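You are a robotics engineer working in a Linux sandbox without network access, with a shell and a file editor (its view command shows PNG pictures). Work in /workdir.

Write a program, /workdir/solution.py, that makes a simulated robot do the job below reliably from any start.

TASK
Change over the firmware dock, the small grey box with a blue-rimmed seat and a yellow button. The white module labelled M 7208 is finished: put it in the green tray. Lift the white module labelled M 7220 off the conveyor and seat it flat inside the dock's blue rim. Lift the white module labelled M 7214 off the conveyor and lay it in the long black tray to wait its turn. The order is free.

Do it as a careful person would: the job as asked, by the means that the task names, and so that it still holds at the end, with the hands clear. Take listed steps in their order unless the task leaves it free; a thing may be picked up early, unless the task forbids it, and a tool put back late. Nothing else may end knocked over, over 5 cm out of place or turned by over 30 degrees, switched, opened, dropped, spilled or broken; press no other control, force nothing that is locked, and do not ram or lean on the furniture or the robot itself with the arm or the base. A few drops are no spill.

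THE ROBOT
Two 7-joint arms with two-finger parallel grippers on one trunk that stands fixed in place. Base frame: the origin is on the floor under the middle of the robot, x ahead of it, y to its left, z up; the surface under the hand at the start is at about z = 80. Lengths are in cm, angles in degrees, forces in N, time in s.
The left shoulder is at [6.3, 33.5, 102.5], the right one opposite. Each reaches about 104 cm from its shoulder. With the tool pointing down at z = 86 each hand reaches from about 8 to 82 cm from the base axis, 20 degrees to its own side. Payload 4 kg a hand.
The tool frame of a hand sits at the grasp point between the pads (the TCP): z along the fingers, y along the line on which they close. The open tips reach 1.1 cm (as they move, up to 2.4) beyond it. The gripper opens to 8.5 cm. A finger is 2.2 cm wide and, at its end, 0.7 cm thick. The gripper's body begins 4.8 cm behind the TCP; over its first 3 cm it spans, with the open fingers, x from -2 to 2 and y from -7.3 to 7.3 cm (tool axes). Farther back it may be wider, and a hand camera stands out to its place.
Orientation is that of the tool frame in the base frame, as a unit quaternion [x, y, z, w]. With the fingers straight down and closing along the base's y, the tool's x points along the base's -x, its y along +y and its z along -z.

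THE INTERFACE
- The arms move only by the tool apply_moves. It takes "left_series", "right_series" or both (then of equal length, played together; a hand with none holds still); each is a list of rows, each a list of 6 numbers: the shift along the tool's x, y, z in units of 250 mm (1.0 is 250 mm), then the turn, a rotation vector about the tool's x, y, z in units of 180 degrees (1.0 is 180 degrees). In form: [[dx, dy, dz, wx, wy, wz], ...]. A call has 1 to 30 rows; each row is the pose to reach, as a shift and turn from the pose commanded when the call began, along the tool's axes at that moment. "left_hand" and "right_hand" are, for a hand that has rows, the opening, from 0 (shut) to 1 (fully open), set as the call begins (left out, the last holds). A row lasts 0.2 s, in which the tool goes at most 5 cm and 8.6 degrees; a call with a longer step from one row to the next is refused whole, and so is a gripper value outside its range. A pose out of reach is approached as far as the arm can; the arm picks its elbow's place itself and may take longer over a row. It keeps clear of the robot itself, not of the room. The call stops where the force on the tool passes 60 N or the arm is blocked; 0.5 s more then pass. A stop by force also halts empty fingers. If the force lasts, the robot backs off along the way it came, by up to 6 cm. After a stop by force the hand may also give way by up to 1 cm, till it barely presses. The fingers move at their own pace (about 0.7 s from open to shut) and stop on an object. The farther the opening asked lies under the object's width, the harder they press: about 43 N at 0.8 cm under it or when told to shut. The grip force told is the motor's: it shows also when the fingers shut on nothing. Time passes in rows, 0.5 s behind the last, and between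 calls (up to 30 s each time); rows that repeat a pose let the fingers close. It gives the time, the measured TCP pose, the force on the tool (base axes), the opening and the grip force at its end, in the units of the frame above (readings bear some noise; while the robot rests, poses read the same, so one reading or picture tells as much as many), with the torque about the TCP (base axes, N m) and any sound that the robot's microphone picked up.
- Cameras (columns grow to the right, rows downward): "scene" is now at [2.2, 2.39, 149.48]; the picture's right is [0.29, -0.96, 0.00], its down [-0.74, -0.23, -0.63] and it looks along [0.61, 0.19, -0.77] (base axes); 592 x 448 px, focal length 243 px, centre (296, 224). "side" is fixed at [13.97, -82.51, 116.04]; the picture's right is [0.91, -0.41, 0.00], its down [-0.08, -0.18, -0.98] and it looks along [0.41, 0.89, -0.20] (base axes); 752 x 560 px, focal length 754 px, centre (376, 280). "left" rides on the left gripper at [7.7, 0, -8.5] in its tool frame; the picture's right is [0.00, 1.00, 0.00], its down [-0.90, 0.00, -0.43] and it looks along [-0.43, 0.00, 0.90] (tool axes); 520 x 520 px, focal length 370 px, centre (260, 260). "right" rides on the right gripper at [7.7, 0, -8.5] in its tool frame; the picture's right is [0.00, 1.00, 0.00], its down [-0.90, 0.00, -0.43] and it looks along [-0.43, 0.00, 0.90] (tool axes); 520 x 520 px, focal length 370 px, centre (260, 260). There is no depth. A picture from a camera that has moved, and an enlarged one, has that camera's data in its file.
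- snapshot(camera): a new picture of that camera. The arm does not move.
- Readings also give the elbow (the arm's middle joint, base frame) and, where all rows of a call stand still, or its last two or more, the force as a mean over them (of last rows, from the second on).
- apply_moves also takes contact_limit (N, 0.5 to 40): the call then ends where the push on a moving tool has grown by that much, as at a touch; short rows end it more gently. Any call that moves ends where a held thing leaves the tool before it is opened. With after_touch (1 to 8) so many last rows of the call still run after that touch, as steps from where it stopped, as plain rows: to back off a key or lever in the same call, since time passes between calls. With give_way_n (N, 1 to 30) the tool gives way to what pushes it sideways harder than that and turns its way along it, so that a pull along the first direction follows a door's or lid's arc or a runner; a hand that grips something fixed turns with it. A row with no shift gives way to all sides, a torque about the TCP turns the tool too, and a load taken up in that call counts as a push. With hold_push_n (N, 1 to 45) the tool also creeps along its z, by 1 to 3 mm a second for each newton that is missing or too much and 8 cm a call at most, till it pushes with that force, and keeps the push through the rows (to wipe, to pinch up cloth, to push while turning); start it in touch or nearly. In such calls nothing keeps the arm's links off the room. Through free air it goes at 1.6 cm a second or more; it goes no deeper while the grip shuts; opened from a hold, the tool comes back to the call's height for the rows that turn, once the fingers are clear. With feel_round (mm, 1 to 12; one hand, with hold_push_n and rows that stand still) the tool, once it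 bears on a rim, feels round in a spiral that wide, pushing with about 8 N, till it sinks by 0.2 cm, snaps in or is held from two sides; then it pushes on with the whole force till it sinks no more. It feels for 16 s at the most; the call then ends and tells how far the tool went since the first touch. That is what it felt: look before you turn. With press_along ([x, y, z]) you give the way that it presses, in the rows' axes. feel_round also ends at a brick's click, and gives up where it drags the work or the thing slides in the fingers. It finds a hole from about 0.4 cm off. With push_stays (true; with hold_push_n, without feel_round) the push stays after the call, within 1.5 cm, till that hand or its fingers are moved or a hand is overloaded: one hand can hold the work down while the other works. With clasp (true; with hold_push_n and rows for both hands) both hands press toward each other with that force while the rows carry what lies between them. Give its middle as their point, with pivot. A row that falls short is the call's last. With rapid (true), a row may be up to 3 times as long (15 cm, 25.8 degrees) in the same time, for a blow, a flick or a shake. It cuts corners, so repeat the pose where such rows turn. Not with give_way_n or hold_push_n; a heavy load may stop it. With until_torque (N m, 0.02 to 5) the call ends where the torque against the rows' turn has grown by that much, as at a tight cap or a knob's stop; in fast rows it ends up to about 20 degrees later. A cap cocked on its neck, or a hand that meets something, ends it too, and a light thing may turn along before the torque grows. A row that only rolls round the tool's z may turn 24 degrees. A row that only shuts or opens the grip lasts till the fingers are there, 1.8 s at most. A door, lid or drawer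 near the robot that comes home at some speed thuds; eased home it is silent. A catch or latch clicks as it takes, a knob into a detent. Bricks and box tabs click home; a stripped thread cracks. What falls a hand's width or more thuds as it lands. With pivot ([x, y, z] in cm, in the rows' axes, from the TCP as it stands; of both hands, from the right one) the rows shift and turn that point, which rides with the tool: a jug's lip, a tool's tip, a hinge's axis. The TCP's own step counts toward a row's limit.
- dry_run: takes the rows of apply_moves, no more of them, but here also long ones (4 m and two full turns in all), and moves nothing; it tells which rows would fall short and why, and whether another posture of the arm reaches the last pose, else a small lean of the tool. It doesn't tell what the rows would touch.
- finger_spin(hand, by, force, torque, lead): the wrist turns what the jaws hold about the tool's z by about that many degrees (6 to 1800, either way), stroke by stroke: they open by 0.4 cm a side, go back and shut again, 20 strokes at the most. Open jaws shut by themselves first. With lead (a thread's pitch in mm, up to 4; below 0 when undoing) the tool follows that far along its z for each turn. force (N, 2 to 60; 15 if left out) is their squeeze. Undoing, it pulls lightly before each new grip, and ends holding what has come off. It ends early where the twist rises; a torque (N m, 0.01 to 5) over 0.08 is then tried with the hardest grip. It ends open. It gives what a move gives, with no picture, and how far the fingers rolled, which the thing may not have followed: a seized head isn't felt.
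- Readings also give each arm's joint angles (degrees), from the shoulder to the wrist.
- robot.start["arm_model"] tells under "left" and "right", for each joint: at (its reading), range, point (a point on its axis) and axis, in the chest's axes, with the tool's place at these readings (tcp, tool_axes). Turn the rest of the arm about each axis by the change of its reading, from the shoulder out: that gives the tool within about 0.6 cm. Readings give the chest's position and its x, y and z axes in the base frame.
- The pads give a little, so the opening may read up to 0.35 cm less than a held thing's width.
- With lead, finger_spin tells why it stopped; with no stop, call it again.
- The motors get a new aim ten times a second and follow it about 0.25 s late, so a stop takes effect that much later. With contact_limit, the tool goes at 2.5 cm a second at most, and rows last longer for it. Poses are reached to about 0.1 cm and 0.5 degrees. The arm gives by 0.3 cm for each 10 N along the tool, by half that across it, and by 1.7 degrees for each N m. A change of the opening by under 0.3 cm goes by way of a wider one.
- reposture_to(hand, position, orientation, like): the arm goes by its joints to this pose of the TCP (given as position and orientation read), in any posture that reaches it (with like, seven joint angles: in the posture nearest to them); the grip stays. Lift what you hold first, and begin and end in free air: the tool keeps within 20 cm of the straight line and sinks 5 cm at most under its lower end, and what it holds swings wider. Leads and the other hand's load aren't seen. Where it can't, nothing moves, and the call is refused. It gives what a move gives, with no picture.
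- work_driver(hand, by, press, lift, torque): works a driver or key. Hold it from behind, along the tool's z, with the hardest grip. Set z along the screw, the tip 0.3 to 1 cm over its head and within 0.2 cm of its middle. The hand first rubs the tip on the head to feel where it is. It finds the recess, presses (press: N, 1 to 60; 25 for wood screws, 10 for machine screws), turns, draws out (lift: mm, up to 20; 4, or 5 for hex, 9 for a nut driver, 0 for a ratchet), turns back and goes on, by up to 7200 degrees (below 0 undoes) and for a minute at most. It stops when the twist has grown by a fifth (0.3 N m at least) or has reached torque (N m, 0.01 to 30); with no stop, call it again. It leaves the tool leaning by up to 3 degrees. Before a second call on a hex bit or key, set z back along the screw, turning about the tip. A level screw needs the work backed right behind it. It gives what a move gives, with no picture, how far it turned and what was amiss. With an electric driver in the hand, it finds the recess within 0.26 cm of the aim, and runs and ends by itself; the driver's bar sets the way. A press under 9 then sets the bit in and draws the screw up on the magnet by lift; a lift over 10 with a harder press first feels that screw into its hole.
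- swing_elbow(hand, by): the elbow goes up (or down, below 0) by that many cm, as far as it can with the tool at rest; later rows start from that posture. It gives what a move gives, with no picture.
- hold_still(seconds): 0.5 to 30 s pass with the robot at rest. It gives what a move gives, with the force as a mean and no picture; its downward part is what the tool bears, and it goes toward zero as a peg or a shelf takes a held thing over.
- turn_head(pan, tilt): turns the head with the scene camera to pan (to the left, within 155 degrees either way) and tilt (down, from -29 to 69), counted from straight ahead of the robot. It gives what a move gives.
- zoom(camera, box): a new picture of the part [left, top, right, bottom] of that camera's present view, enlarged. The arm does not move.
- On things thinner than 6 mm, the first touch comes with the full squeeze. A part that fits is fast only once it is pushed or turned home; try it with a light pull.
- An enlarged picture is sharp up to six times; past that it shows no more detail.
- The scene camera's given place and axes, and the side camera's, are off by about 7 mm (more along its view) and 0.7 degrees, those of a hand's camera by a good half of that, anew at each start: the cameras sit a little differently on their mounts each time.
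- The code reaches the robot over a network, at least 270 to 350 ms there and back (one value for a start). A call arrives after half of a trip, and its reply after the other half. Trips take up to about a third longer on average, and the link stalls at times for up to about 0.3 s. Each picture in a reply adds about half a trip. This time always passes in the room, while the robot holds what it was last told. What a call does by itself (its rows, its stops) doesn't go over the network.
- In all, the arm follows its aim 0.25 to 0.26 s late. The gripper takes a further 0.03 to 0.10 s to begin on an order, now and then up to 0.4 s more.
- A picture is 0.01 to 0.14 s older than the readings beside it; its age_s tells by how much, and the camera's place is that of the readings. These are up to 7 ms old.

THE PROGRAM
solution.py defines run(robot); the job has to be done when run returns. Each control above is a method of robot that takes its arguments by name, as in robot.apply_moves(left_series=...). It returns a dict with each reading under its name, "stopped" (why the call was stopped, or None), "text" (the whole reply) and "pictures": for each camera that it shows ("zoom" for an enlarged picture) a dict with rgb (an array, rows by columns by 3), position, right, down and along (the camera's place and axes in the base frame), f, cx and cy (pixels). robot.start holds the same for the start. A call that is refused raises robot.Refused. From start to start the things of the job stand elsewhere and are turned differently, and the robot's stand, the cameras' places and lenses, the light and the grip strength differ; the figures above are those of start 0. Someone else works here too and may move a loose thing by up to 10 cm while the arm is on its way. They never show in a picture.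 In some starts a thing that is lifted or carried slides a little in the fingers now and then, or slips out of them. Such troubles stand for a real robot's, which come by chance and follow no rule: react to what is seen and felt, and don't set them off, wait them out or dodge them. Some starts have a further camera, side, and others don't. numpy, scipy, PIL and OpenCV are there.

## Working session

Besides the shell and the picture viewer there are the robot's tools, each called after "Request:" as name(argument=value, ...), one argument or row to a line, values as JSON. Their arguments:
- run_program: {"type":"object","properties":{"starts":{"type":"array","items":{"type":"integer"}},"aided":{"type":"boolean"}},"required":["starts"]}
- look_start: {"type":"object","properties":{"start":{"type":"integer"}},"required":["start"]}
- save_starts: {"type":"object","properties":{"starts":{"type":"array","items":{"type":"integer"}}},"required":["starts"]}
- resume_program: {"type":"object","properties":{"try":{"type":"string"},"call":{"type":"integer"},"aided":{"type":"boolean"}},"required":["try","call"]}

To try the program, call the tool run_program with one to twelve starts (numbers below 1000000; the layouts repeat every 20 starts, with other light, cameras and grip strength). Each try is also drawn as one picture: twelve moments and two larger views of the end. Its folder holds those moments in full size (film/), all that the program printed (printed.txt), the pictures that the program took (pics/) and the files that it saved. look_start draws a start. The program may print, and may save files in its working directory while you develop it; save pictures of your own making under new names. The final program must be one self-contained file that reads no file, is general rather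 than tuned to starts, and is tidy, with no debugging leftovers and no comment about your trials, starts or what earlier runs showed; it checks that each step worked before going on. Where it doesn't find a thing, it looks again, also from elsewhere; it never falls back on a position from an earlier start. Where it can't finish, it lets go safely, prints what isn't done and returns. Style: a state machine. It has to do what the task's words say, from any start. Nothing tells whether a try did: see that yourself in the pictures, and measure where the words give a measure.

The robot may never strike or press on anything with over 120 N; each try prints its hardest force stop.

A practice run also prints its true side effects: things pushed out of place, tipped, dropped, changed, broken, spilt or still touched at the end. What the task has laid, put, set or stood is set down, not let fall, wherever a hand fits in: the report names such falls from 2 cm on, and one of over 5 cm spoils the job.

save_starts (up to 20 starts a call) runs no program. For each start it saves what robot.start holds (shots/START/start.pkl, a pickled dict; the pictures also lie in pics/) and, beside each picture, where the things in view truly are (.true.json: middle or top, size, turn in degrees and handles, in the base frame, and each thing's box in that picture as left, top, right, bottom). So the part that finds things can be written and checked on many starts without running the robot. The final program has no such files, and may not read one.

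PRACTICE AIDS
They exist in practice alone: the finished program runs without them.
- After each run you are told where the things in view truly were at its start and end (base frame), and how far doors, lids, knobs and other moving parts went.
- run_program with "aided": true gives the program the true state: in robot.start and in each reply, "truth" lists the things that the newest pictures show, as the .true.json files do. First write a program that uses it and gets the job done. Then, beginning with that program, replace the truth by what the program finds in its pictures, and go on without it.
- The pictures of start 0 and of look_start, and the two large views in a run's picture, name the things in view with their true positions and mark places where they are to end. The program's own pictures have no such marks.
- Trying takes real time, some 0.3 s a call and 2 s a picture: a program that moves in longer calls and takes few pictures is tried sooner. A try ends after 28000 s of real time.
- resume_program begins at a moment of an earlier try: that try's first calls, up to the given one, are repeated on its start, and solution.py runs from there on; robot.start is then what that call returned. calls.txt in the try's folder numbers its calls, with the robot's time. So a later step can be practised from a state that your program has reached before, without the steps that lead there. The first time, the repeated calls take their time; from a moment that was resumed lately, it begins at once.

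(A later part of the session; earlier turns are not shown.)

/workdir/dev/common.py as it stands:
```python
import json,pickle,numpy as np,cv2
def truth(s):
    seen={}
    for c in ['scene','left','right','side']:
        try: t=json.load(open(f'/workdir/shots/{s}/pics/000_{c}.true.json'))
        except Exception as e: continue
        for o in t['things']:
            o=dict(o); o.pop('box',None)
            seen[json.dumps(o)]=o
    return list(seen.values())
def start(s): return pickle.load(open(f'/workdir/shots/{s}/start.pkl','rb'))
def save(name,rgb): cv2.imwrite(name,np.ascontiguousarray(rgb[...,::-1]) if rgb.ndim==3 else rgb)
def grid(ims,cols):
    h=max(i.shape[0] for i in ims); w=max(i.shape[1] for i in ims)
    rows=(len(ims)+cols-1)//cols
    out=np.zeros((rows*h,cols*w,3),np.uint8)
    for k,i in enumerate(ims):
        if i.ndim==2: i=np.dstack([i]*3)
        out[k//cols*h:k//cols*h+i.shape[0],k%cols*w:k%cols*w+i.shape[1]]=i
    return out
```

View /workdir/view/scenes_a.png

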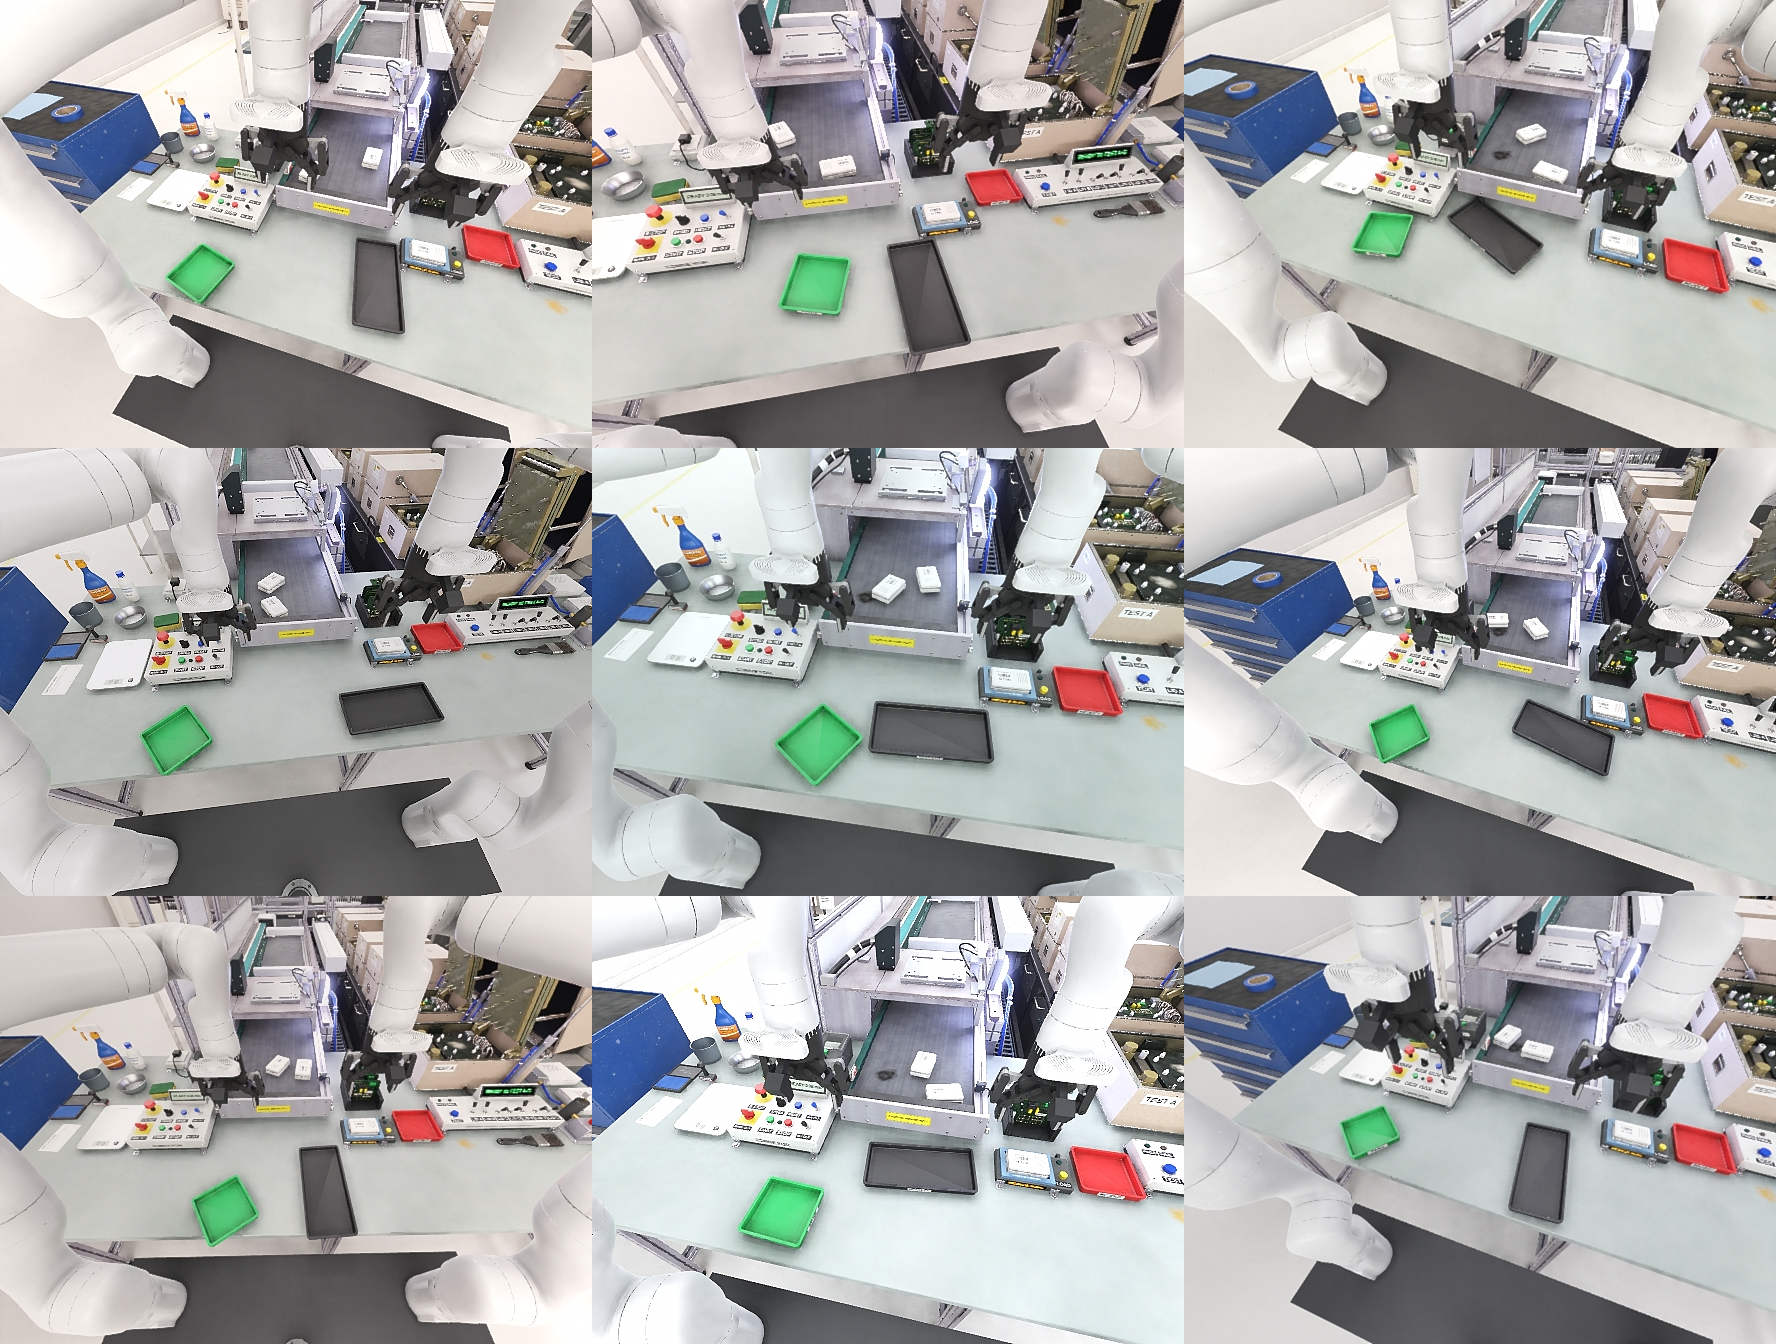

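View /workdir/view/scenes_b.png

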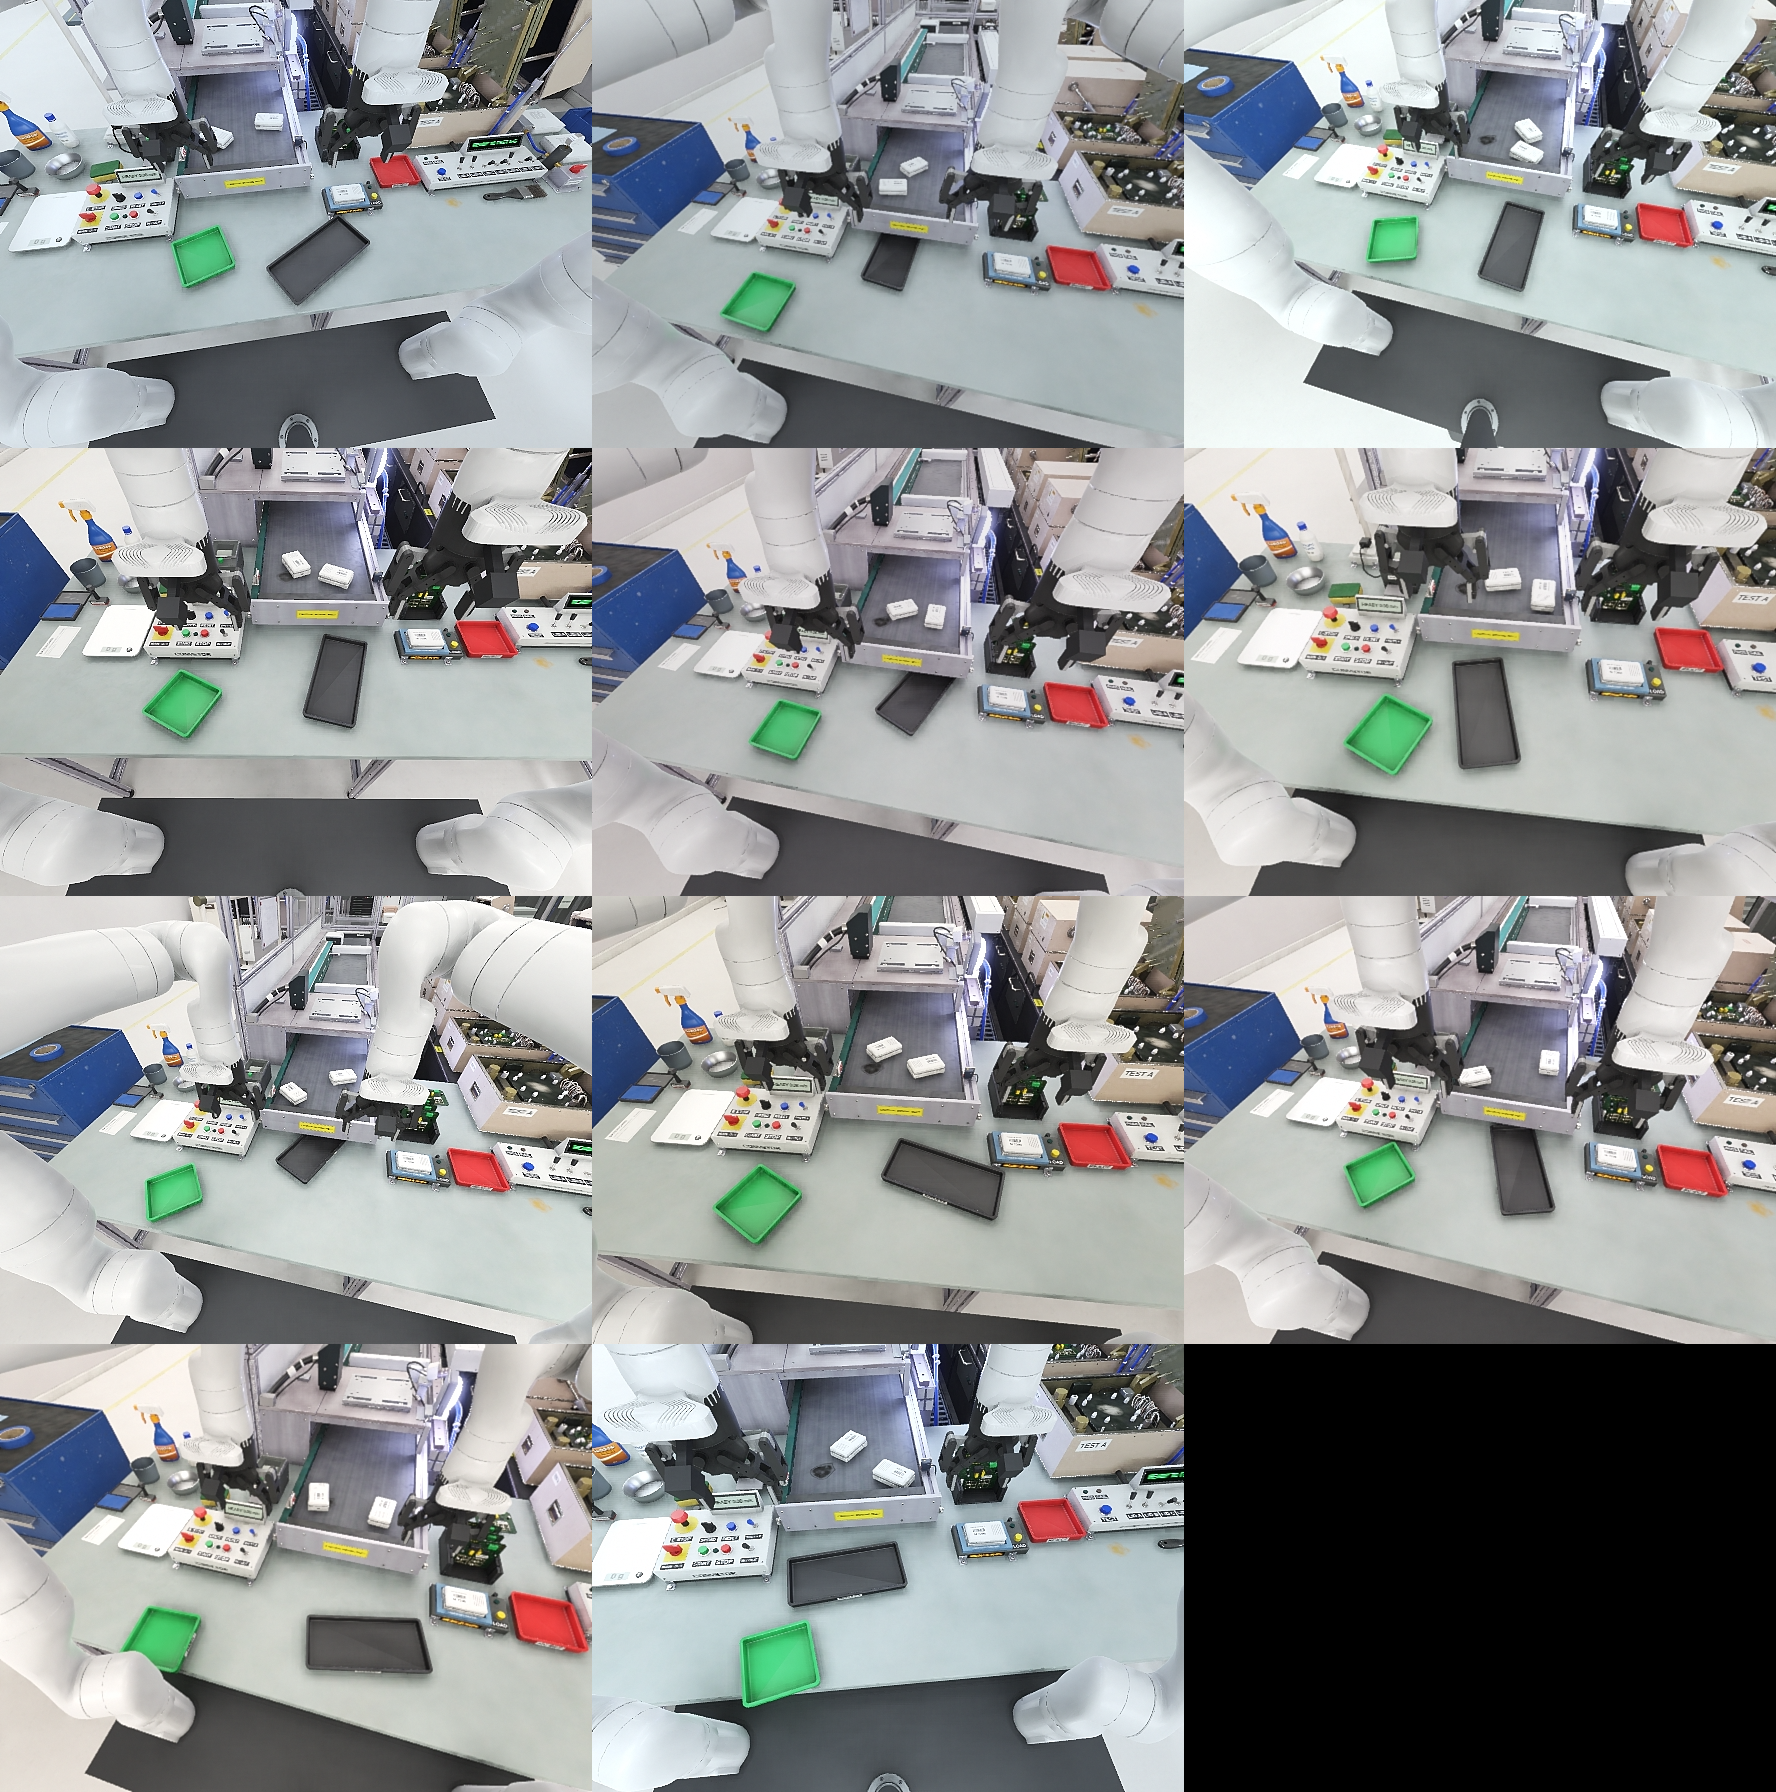

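```bash
cd /workdir; cat > solution.py <<'E'
import numpy as np, pickle, time
from scipy.spatial.transform import Rotation as Rot
def pose(r,h): return np.array(r[h+'_position']), Rot.from_quat(r[h+'_orientation']).as_matrix()
DOWN=np.diag([-1.,1,-1])
def ori(yaw,pitch=0): return Rot.from_euler('z',yaw,degrees=True).as_matrix()@Rot.from_euler('y',-pitch,degrees=True).as_matrix()@DOWN
def go(robot,r,h,p,R,**k):
    p0,R0=pose(r,h); d=R0.T@(np.array(p)-p0); w=Rot.from_matrix(R0.T@R).as_rotvec(degrees=True)
    n=int(max(np.linalg.norm(d)/4,np.linalg.norm(w)/7,1))+1
    rows=[list(np.r_[d/25,w/180]*(i+1)/n) for i in range(n)]
    t=time.time()
    r=robot.apply_moves(**{h+'_series':rows},**k); print(r['text'],list(r['pictures']),time.time()-t); return r
def proj(c,p):
    d=np.array(p)-c['position']; z=d@c['along']; return c['cx']+c['f']*(d@c['right'])/z, c['cy']+c['f']*(d@c['down'])/z
def run(robot):
    r=robot.start
    print([a for a in dir(robot) if not a.startswith('_')])
    out=[]
    def z(cam,c,p,s):
        u,v=proj(c,p); t=time.time()
        q=robot.zoom(camera=cam,box=[int(u-s),int(v-s),int(u+s),int(v+s)]); print(q['text'],{k:(v if k!='rgb' else v.shape) for k,v in q['pictures']['zoom'].items()},time.time()-t)
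        out.append(q['pictures']['zoom'])
    r=go(robot,r,'right',[52,-25.5,100],ori(0))
    c=robot.snapshot(camera='right')['pictures']['right']; out.append(c)
    z('right',c,[55,-25.5,85],110)
    r=go(robot,r,'right',[55,-25.5,95],ori(90))
    c=robot.snapshot(camera='right')['pictures']['right']; out.append(c)
    r=go(robot,r,'right',[35,-45,110],ori(0))
    r=go(robot,r,'left',[70,10,112],ori(0,20))
    c=robot.snapshot(camera='left')['pictures']['left']; out.append(c)
    z('left',c,[74.5,18,93],70)
    z('left',c,[89.9,-3,93],70)
    print(robot.dry_run(left_series=[[-0.4,0,0,0,0,0],[-1.2,0,0,0,0,0]])['text'])
    r=go(robot,r,'left',[35,45,110],ori(0))
    r=robot.turn_head(pan=0,tilt=45); print(r['text'],list(r['pictures']))
    c=robot.snapshot(camera='scene')['pictures']['scene']; out.append(c)
    z('scene',c,[80,8,91],70)
    z('scene',c,[89.9,-3,93],20)
    c=robot.snapshot(camera='side')['pictures']['side']; out.append(c)
    z('side',c,[55,-25.5,84],80)
    pickle.dump(out,open('out.pkl','wb'))
E
```

```text
(no output)
```

Request:
run_program(
  starts=[0],
  aided=true,
)

```text
start 0: the program ran to its end; ended at 24 s after 18 calls; force stops 0; side effects: none; picture: runs/002_start0/film.png
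truly, at the start (base frame, cm): radio module middle [55.0, -25.5, 84.0], turned -90.0 degrees; green pass tray top [28.9, 41.4, 80.4], turned 74.0 degrees; radio module middle [89.9, -3.0, 91.5], turned -4.0 degrees; firmware dock seat top [55.0, -25.5, 82.5], turned -90.0 degrees; radio module middle [74.5, 18.0, 91.5], turned -11.0 degrees; black parts tray top [41.9, -11.4, 80.4], turned -174.0 degrees; parts tray middle [41.9, -11.4, 81.1], turned -174.0 degrees; belt direction switch middle [52.8, 35.0, 88.6], turned to -25.0 degrees (shut -25.0, open 25.0)
truly, at the end (base frame, cm): radio module middle [55.0, -25.5, 84.0], turned -90.0 degrees; green pass tray top [28.9, 41.4, 80.4], turned 74.0 degrees; radio module middle [89.9, -3.0, 91.5], turned -4.0 degrees; firmware dock seat top [55.0, -25.5, 82.5], turned -90.0 degrees; radio module middle [74.5, 18.0, 91.5], turned -11.0 degrees; black parts tray top [41.9, -11.4, 80.4], turned -174.0 degrees; belt direction switch middle [52.8, 35.0, 88.6], turned to -25.0 degrees (shut -25.0, open 25.0); belt start button middle [54.0, 46.5, 86.8], slid to -0.0 (shut 0.0, open 0.4); belt stop button middle [54.0, 41.0, 86.8], slid to -0.0 (shut 0.0, open 0.4); pass tray middle [28.9, 41.4, 81.2], turned 74.0 degrees; main switch middle [54.5, 53.5, 87.4], turned to 90.0 degrees (shut 0.0, open 90.0); firmware button middle [53.5, -34.5, 83.3], slid to -0.0 (shut 0.0, open 0.4); shuttle switch middle [60.3, 35.0, 88.6], turned to -25.0 degrees (shut -25.0, open 25.0); belt speed dial middle [61.2, 46.5, 87.2], turned to 90.0 degrees (shut 0.0, open 180.0); reset button middle [61.2, 41.0, 86.8], slid to -0.0 (shut 0.0, open 0.4); emergency stop button middle [63.5, 53.5, 88.9], slid to 0.0 (shut 0.0, open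 0.8)
truly, parts that move: belt direction switch turns from -25 (shut) to 25 (open) degrees: -25 at the start, -25 to -25 on the way, -25 at the end; firmware button slides from 0 (shut) to 4 (open) mm: -0 at the start, -0 to -0 on the way, -0 at the end; test button slides from 0 (shut) to 4 (open) mm: -0 at the start, -0 to -0 on the way, -0 at the end; lid a lever turns from -25 (shut) to 25 (open) degrees: 25 at the start, 25 to 25 on the way, 25 at the end; shuttle switch turns from -25 (shut) to 25 (open) degrees: -25 at the start, -25 to -25 on the way, -25 at the end; print button slides from 0 (shut) to 4 (open) mm: -0 at the start, -0 to -0 on the way, -0 at the end; reset button slides from 0 (shut) to 4 (open) mm: -0 at the start, -0 to -0 on the way, -0 at the end; belt stop button slides from 0 (shut) to 4 (open) mm: -0 at the start, -0 to -0 on the way, -0 at the end
 -0.002, 0.004]
left_contact_force: [0.4, 0.5, 0.4]
left_moment: [0.0, 0.02, 0.0]
left_grip_width: 8.54
left_grip_force: 0.2
left_joint angles: [-93.0, 24.4, -98.9, 94.3, 24.0, 89.2, 173.3]
left_elbow: [3.99, 49.59, 140.93]
right_position: [35.03, -44.96, 110.06]
right_orientation: [0.0, 1.0, -0.002, 0.001]
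right_contact_force: [-0.5, 0.0, -0.1]
right_moment: [-0.04, -0.02, 0.0]
right_grip_width: 8.51
right_grip_force: 0.1
right_joint angles: [-77.9, 46.8, -118.2, 95.0, 42.2, 106.4, 144.2]
right_elbow: [10.76, -62.83, 131.71]
left joints allow a turn about the tool's z of: [40.0, -360.0]
chest position: [0.02, -0.01, 102.49]
chest axes: [[1.0, 0.0001, 0.0], [-0.0001, 1.0, 0.0], [0.0, 0.0, 1.0]]
head pan, tilt: [17.0, 50.6] [] 4.183722019195557
time_s: 21.2
left_position: [35.27, 45.33, 110.19]
left_orientation: [0.0, 1.0, 0.0, 0.003]
left_contact_force: [0.7, 0.1, -0.6]
left_moment: [0.03, 0.02, 0.02]
left_grip_width: 8.54
left_grip_force: 0.0
left_joint angles: [-92.6, 24.3, -98.4, 94.2, 24.0, 89.3, 173.2]
left_elbow: [3.92, 49.66, 141.1]
right_position: [35.02, -44.96, 110.06]
right_orientation: [0.0, 1.0, -0.002, 0.002]
right_contact_force: [-1.3, 0.3, -0.2]
right_moment: [-0.03, -0.01, 0.0]
right_grip_width: 8.51
right_grip_force: 0.0
right_joint angles: [-77.9, 46.7, -118.2, 95.1, 42.2, 106.4, 144.2]
right_elbow: [10.76, -62.83, 131.71]
chest position: [0.02, -0.01, 102.49]
chest axes: [[1.0, 0.0, 0.0], [0.0, 1.0, 0.0], [0.0, 0.0, 1.0]]
head pan, tilt: [0.0, 45.0] []
3.20 times; it has an f, cx and cy of its own {'position': array([  3.1 ,  -0.  , 150.31]), 'right': array([-5.e-04, -1.e+00,  0.e+00]), 'down': array([-7.072e-01,  4.000e-04, -7.070e-01]), 'along': array([ 7.070e-01, -4.000e-04, -7.072e-01]), 'f': 777.8, 'cx': 363.2, 'cy': 326.4, 'age_s': 0.041, 'rgb': (448, 592, 3)} 1.9226713180541992
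11.20 times; it has an f, cx and cy of its own {'position': array([  3.1 ,  -0.  , 150.31]), 'right': array([-5.e-04, -1.e+00,  0.e+00]), 'down': array([-7.072e-01,  4.000e-04, -7.070e-01]), 'along': array([ 7.070e-01, -4.000e-04, -7.072e-01]), 'f': 2722.3, 'cx': 217.6, 'cy': 784.0, 'age_s': 0.036, 'rgb': (448, 592, 3)} 1.4273252487182617
3.50 times; it has an f, cx and cy of its own {'position': array([ 13.97, -82.51, 116.04]), 'right': array([ 0.9098, -0.415 ,  0.    ]), 'down': array([-0.0843, -0.1848, -0.9792]), 'along': array([ 0.4063,  0.8909, -0.2031]), 'f': 2639.9, 'cx': -110.5, 'cy': -339.5, 'age_s': 0.052, 'rgb': (560, 752, 3)} 1.963226079940796
```

```bash
cd /workdir; ls -R runs/002_start0; cat runs/002_start0/calls.txt; grep -v -E "^(right_|left_(moment|grip|elbow)|chest|head)" runs/002_start0/printed.txt | cut -c1-600; python3 -c "
import sys; sys.path.insert(0,'dev')
from common import *
o=pickle.load(open('runs/002_start0/out.pkl','rb'))
save('view/a.png',grid([c['rgb'] for c in o[:6]],3))
save('view/b.png',grid([c['rgb'] for c in o[6:]],3))
"
```

```text
runs/002_start0:
calls.txt
film
film.png
out.pkl
pics
printed.txt
solution.py

runs/002_start0/film:
00_0s.png
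01_0s.png
02_7s.png
03_7s.png
04_14s.png
05_14s.png
06_20s.png
07_20s.png
08_22s.png
09_22s.png
10_24s.png
11_24s.png

runs/002_start0/pics:
000_left.json
000_left.png
000_right.json
000_right.png
000_scene.json
000_scene.png
000_side.json
000_side.png
002_right.json
002_right.png
003_zoom.json
003_zoom.png
006_right.json
006_right.png
010_left.json
010_left.png
011_zoom.json
011_zoom.png
012_zoom.json
012_zoom.png
017_scene.json
017_scene.png
018_zoom.json
018_zoom.png
019_zoom.json
019_zoom.png
020_side.json
020_side.png
021_zoom.json
021_zoom.png
1 2.9 s apply_moves
2 3.2 s snapshot
3 3.7 s zoom
4 7.0 s apply_moves
5 7.3 s snapshot
6 10.9 s apply_moves
7 13.8 s apply_moves
8 14.2 s snapshot
9 14.7 s zoom
10 15.1 s zoom
11 15.6 s dry_run
12 19.7 s apply_moves
13 21.2 s turn_head
14 21.6 s snapshot
15 22.0 s zoom
16 22.5 s zoom
17 23.0 s snapshot
18 23.5 s zoom
['Refused', 'start']
time_s: 2.9
left_position: [34.74, 14.4, 120.56]
left_orientation: [0.0, 1.0, 0.0, 0.0]
left_contact_force: [-0.4, -0.5, 0.3]
left_joint angles: [29.3, 5.0, -3.8, 71.9, 0.4, 103.1, 147.0]
right joints allow a turn about the tool's z of: [360.0, -10.0]
2.36 times; it has an f, cx and cy of its own {'position': array([ 44.33, -25.52, 108.52]), 'right': array([-5.e-04,  1.e+00, -1.e-04]), 'down': array([9.016e-01, 4.000e-04, 4.326e-01]), 'along': array([ 4.326e-01,  1.000e-04, -9.016e-01]), 'f': 874.8, 'cx': 260.0, 'cy': 278.9, 'age_s': 0.029, 'rgb': (520, 520, 3)} 1.88130521774292
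time_s: 7.0
left_position: [34.74, 14.41, 120.57]
left_orientation: [0.0, 1.0, 0.0, 0.0]
left_contact_force: [0.3, -0.7, 0.3]
left_joint angles: [29.3, 5.0, -3.8, 71.9, 0.4, 103.1, 147.0]
right hand out of reach, approached as far as the arm can: row 10 (row 10: joint 6, 7 at its end (1 is at the shoulder); short by 0.6 cm and 8.0 degrees)
right joints allow a turn about the tool's z of: [360.0, 0.0]
time_s: 10.9
left_position: [34.74, 14.41, 120.57]
left_orientation: [0.0, 1.0, 0.0, 0.0]
left_contact_force: [-1.3, -1.3, -0.5]
left_joint angles: [29.3, 5.0, -3.8, 71.9, 0.4, 103.1, 147.0]
right joints allow a turn about the tool's z of: [360.0, -40.0]
time_s: 13.8
left_position: [69.74, 9.81, 111.9]
left_orientation: [0.001, 0.985, 0.0, 0.173]
left_contact_force: [0.7, 1.4, -0.1]
left_joint angles: [23.6, 40.4, 0.7, 37.6, 7.3, 83.6, 157.3]
left joints allow a turn about the tool's z of: [20.0, -350.0]
3.71 times; it has an f, cx and cy of its own {'position': array([ 59.64,   9.89, 117.23]), 'right': array([6.0e-04, 1.0e+00, 1.3e-03]), 'down': array([ 0.6988, -0.0014,  0.7153]), 'along': array([ 7.153e-01,  5.000e-04, -6.988e-01]), 'f': 1374.7, 'cx': -141.1, 'cy': 609.1, 'age_s': 0.035, 'rgb': (520, 520, 3)} 1.7620577812194824
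3.71 times; it has an f, cx and cy of its own {'position': array([ 59.63,   9.89, 117.25]), 'right': array([6.0e-04, 1.0e+00, 1.3e-03]), 'down': array([ 0.6988, -0.0014,  0.7154]), 'along': array([ 7.154e-01,  5.000e-04, -6.988e-01]), 'f': 1374.7, 'cx': 720.6, 'cy': 126.3, 'age_s': 0.04, 'rgb': (520, 520, 3)} 1.6739070415496826
left hand would fall short: row 1, 2 (row 1: joint 4 at its end (1 is at the shoulder); short by 5.7 cm and 0.0 degrees; no clear posture reaches the last pose from here)
time_s: 19.7
left_position: [35.24, 45.33, 110.2]
left_orientation: [0.001, 1.0, -0.002, 0.004]
left_contact_force: [0.4, 0.5, 0.4]
left_joint angles: [-93.0, 24.4, -98.9, 94.3, 24.0, 89.2, 173.3]
left joints allow a turn about the tool's z of: [40.0, -360.0]
time_s: 21.2
left_position: [35.27, 45.33, 110.19]
left_orientation: [0.0, 1.0, 0.0, 0.003]
left_contact_force: [0.7, 0.1, -0.6]
left_joint angles: [-92.6, 24.3, -98.4, 94.2, 24.0, 89.3, 173.2]
3.20 times; it has an f, cx and cy of its own {'position': array([  3.1 ,  -0.  , 150.31]), 'right': array([-5.e-04, -1.e+00,  0.e+00]), 'down': array([-7.072e-01,  4.000e-04, -7.070e-01]), 'along': array([ 7.070e-01, -4.000e-04, -7.072e-01]), 'f': 777.8, 'cx': 363.2, 'cy': 326.4, 'age_s': 0.041, 'rgb': (448, 592, 3)} 1.9226713180541992
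11.20 times; it has an f, cx and cy of its own {'position': array([  3.1 ,  -0.  , 150.31]), 'right': array([-5.e-04, -1.e+00,  0.e+00]), 'down': array([-7.072e-01,  4.000e-04, -7.070e-01]), 'along': array([ 7.070e-01, -4.000e-04, -7.072e-01]), 'f': 2722.3, 'cx': 217.6, 'cy': 784.0, 'age_s': 0.036, 'rgb': (448, 592, 3)} 1.4273252487182617
3.50 times; it has an f, cx and cy of its own {'position': array([ 13.97, -82.51, 116.04]), 'right': array([ 0.9098, -0.415 ,  0.    ]), 'down': array([-0.0843, -0.1848, -0.9792]), 'along': array([ 0.4063,  0.8909, -0.2031]), 'f': 2639.9, 'cx': -110.5, 'cy': -339.5, 'age_s': 0.052, 'rgb': (560, 752, 3)} 1.963226079940796
```

View /workdir/view/a.png

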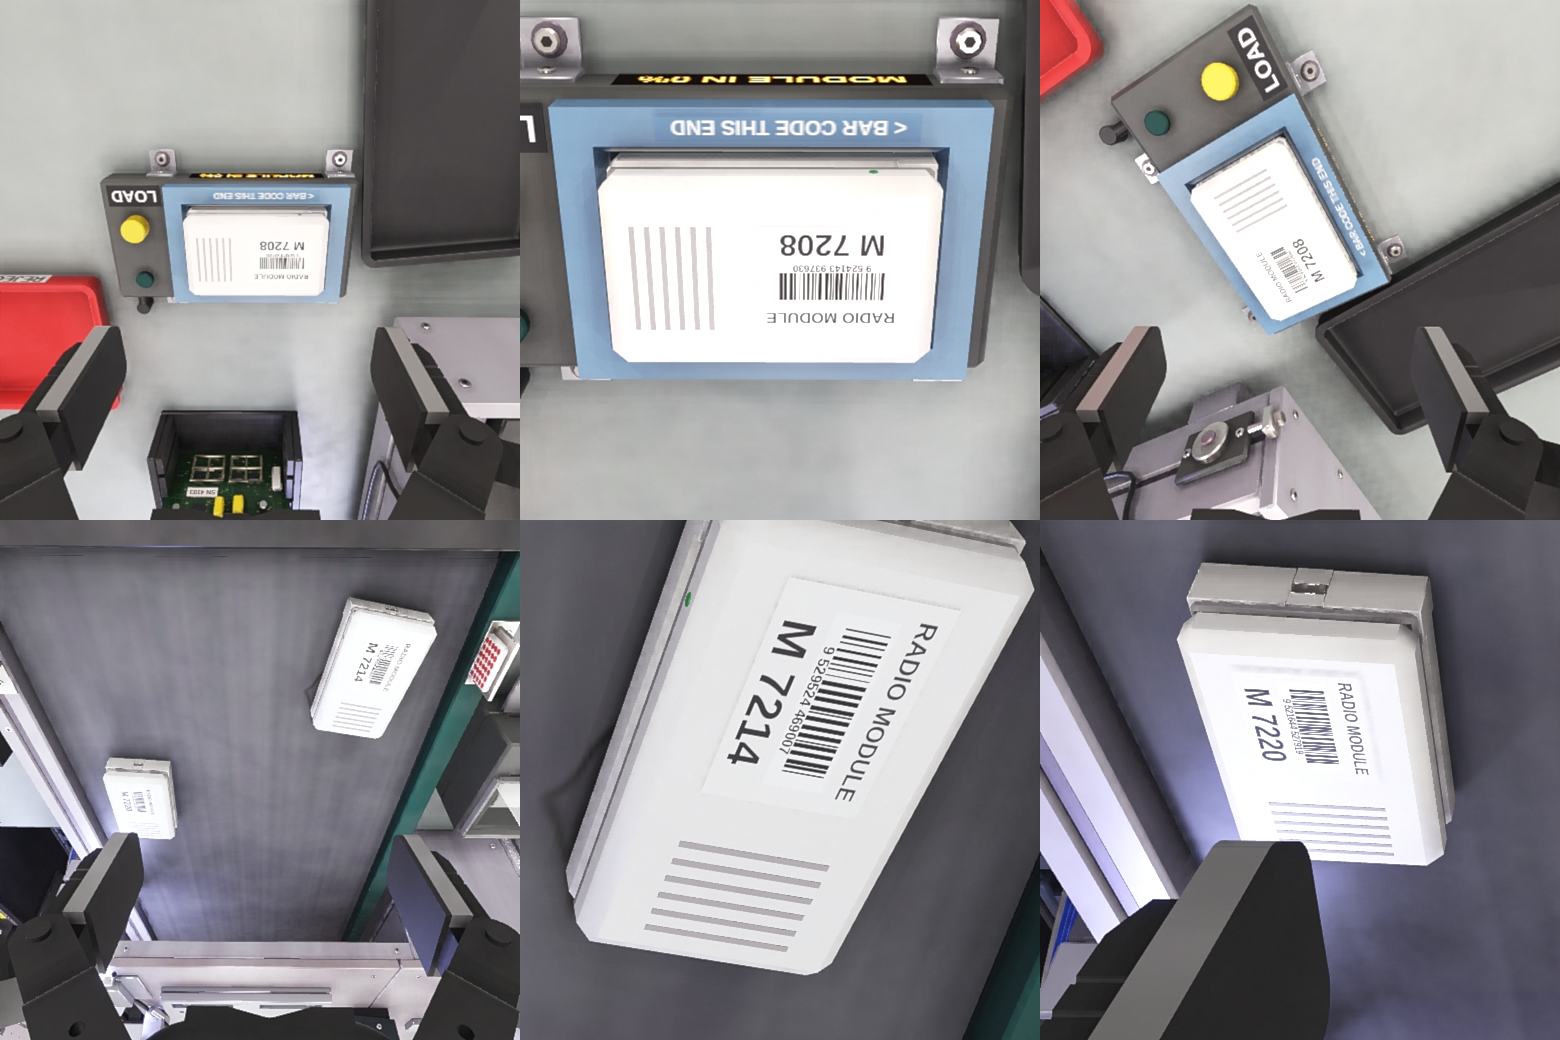

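View /workdir/view/b.png

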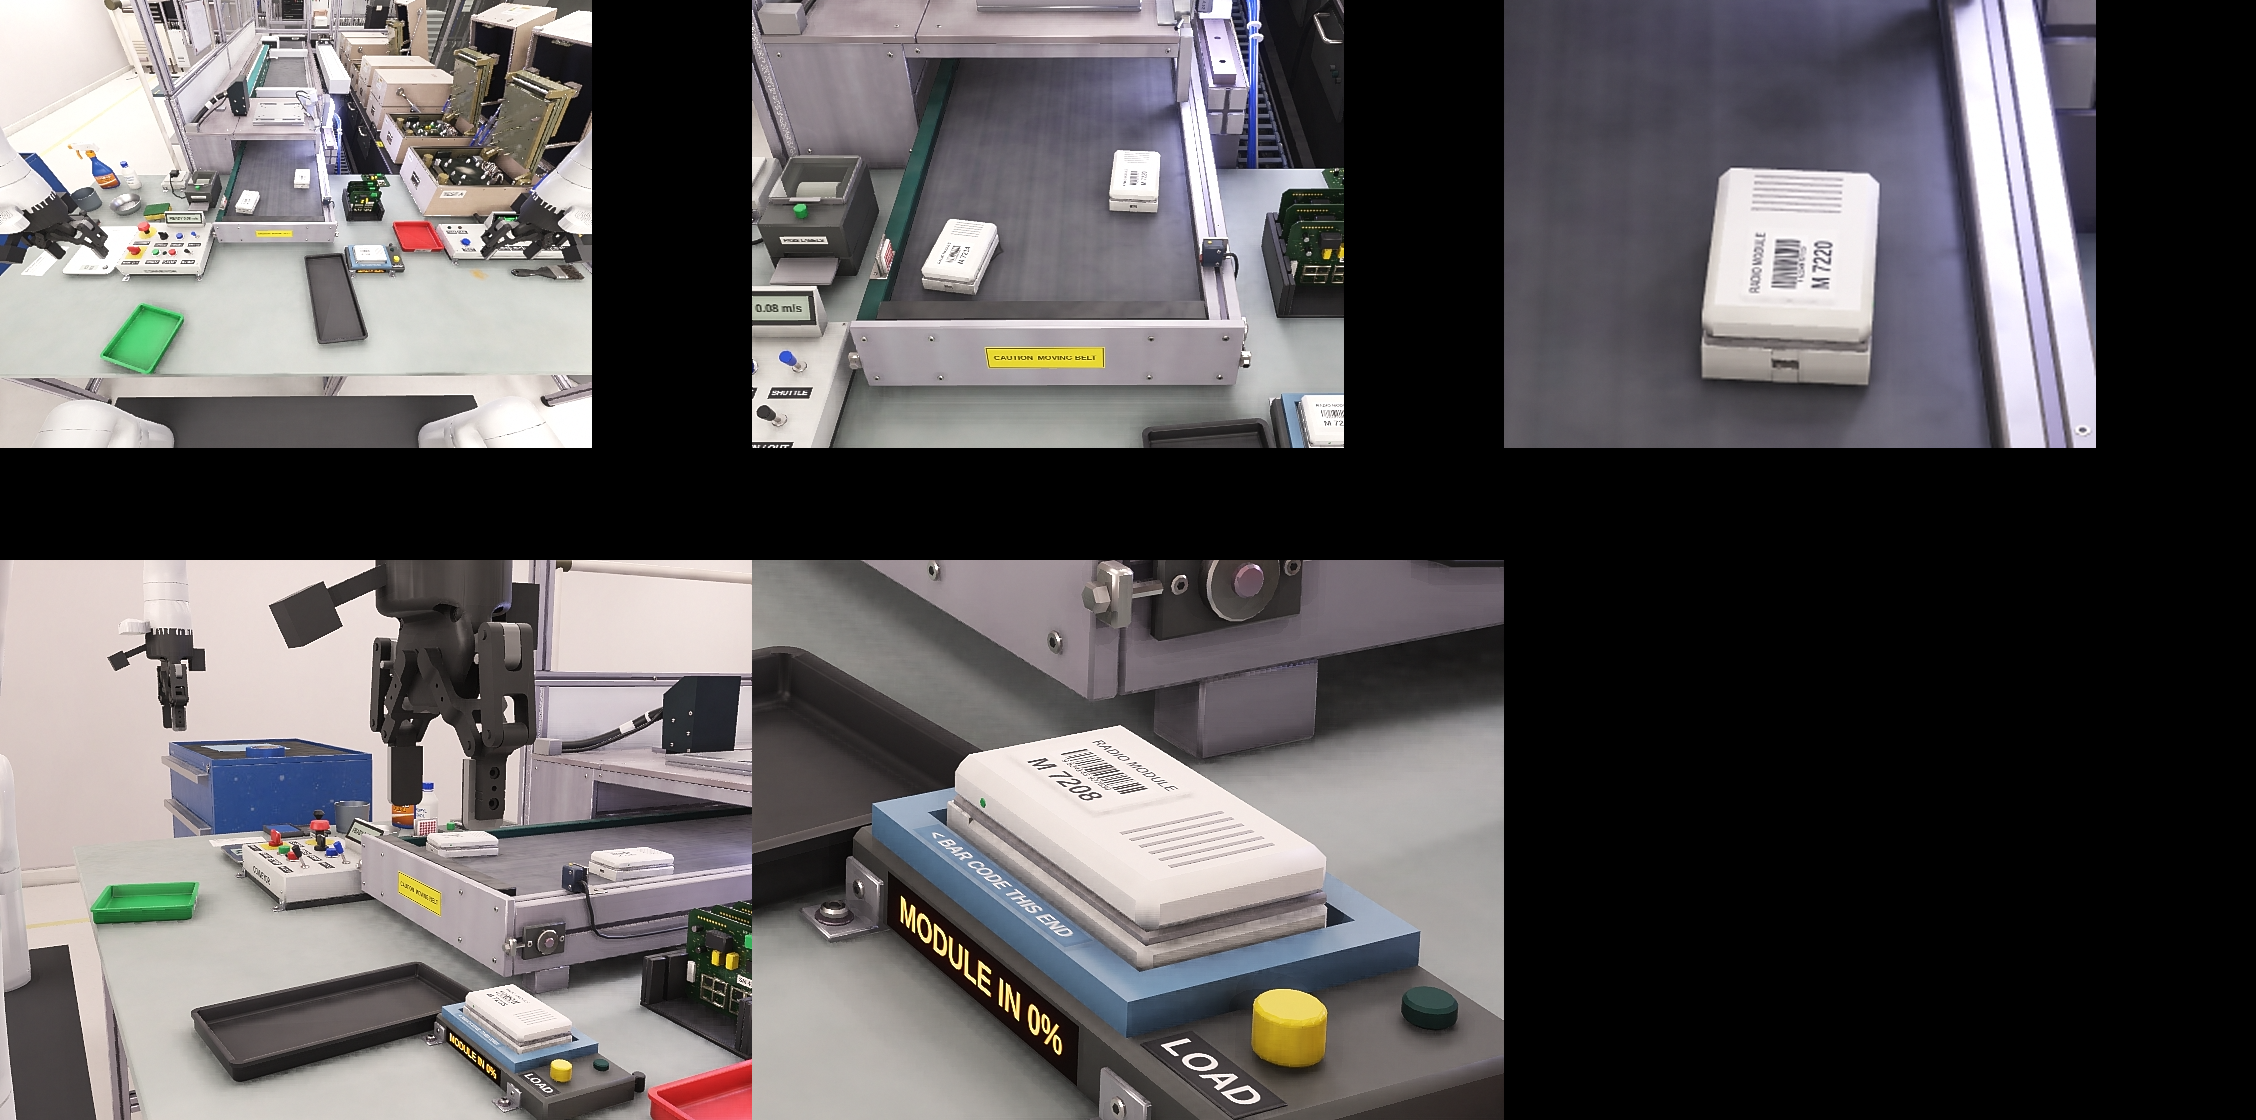

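```bash
cd /workdir; cat >> dev/common.py <<'E'
def proj(c,P):
    d=np.asarray(P,float)-c['position']; z=d@c['along']
    return np.stack([c['cx']+c['f']*(d@c['right'])/z, c['cy']+c['f']*(d@c['down'])/z],-1)
def ray(c,u,v): return c['along']+(u-c['cx'])/c['f']*c['right']+(v-c['cy'])/c['f']*c['down']
def hit(c,u,v,z):
    d=ray(c,u,v); return c['position']+d*(z-c['position'][2])/d[2]
def tri(obs):
    A=np.zeros((3,3));b=np.zeros(3)
    for c,u,v in obs:
        d=ray(c,u,v); d/=np.linalg.norm(d); M=np.eye(3)-np.outer(d,d); A+=M; b+=M@c['position']
    return np.linalg.solve(A,b)
def top(c,x0,x1,y0,y1,z,res,step=5):
    xs=np.arange(x1,x0,-res); ys=np.arange(y1,y0,-res)
    X,Y=np.meshgrid(xs,ys,indexing='ij'); uv=(proj(c,np.dstack([X,Y,X*0+z]))-.5).astype(np.float32)
    im=cv2.remap(c['rgb'],uv[...,0],uv[...,1],cv2.INTER_CUBIC)
    if step:
      for x in np.arange(np.ceil(x0/step)*step,x1,step):
        i=int(round((x1-x)/res)); im[i:i+1,::4]=(255,0,0); cv2.putText(im,'%g'%x,(0,i),0,.4,(255,0,255),1)
      for y in np.arange(np.ceil(y0/step)*step,y1,step):
        j=int(round((y1-y)/res)); im[::4,j:j+1]=(255,0,0); cv2.putText(im,'%g'%y,(j,12),0,.4,(255,0,255),1)
    return im
E
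python3 -c "
import sys; sys.path.insert(0,'dev')
from common import *
o=pickle.load(open('runs/002_start0/out.pkl','rb'))
sz=o[7]; side=o[9]; S=start(0)['pictures']
# side picture offset (0,560); scene zoom offset (752,0)
print('plate top right',tri([(sz,1238-752,321),(side,513,899-560)]))
print('plate bot right',tri([(sz,1234-752,384),(side,512,977-560)]))
print('plate top left',tri([(sz,854-752,321),(side,362,841-560)]))
print('plate bot left',tri([(sz,863-752,385),(side,365,904-560)]))
print('sensor top',tri([(sz,1214-752,243),(side,575,866-560)]))
print('reflector top',tri([(sz,886-752,240),(side,428,818-560)]))
print('bridge left corner',tri([(o[6],192,134),(side,535,755-560)]))
print('yellow',tri([(sz,1045-752,357),(side,419,893-560)]))
print('module',tri([(sz,1134-752,176),(side,632,853-560)]))
print('estop',tri([(o[6],144,227),(side,320,817-560)]))
print('spray top',tri([(o[6],76,145),(S['side'],403,181)]))
print('cab corner',tri([(S['scene'],140,93),(S['side'],369,194)]),tri([(S['scene'],170,190),(S['side'],213,203)]))
print('rack',tri([(sz,1277-752,262),(side,643,958-560)]))
save('view/a.png',grid([top(o[6],10,130,-75,105,80,0.2,10),top(o[7],55,115,-25,45,92,0.1)],2))
"

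```

```text
plate top right [ 62.6762275  -13.25863428  91.75603249]
plate bot right [ 62.26879721 -13.85051721  82.34937241]
plate top left [62.34102934 28.16545369 91.1772059 ]
plate bot left [63.49922277 30.06526945 79.64038092]
sensor top [ 72.89404985 -11.38849495  94.2003588 ]
reflector top [73.11779615 26.25007434 94.2060497 ]
bridge left corner [109.31105225  46.83016002 101.4851137 ]
yellow [61.59610673  7.69673751 87.23476646]
module [89.88961888 -2.65805794 92.17908739]
estop [62.98294747 52.76206081 90.23755117]
spray top [101.96494109  94.73690889 100.78463626]
cab corner [102.12040688 115.26069766  96.45059202] [ 42.6266757   52.79487757 101.51822854]
rack [ 77.33842516 -20.15568417  85.80454119]
```

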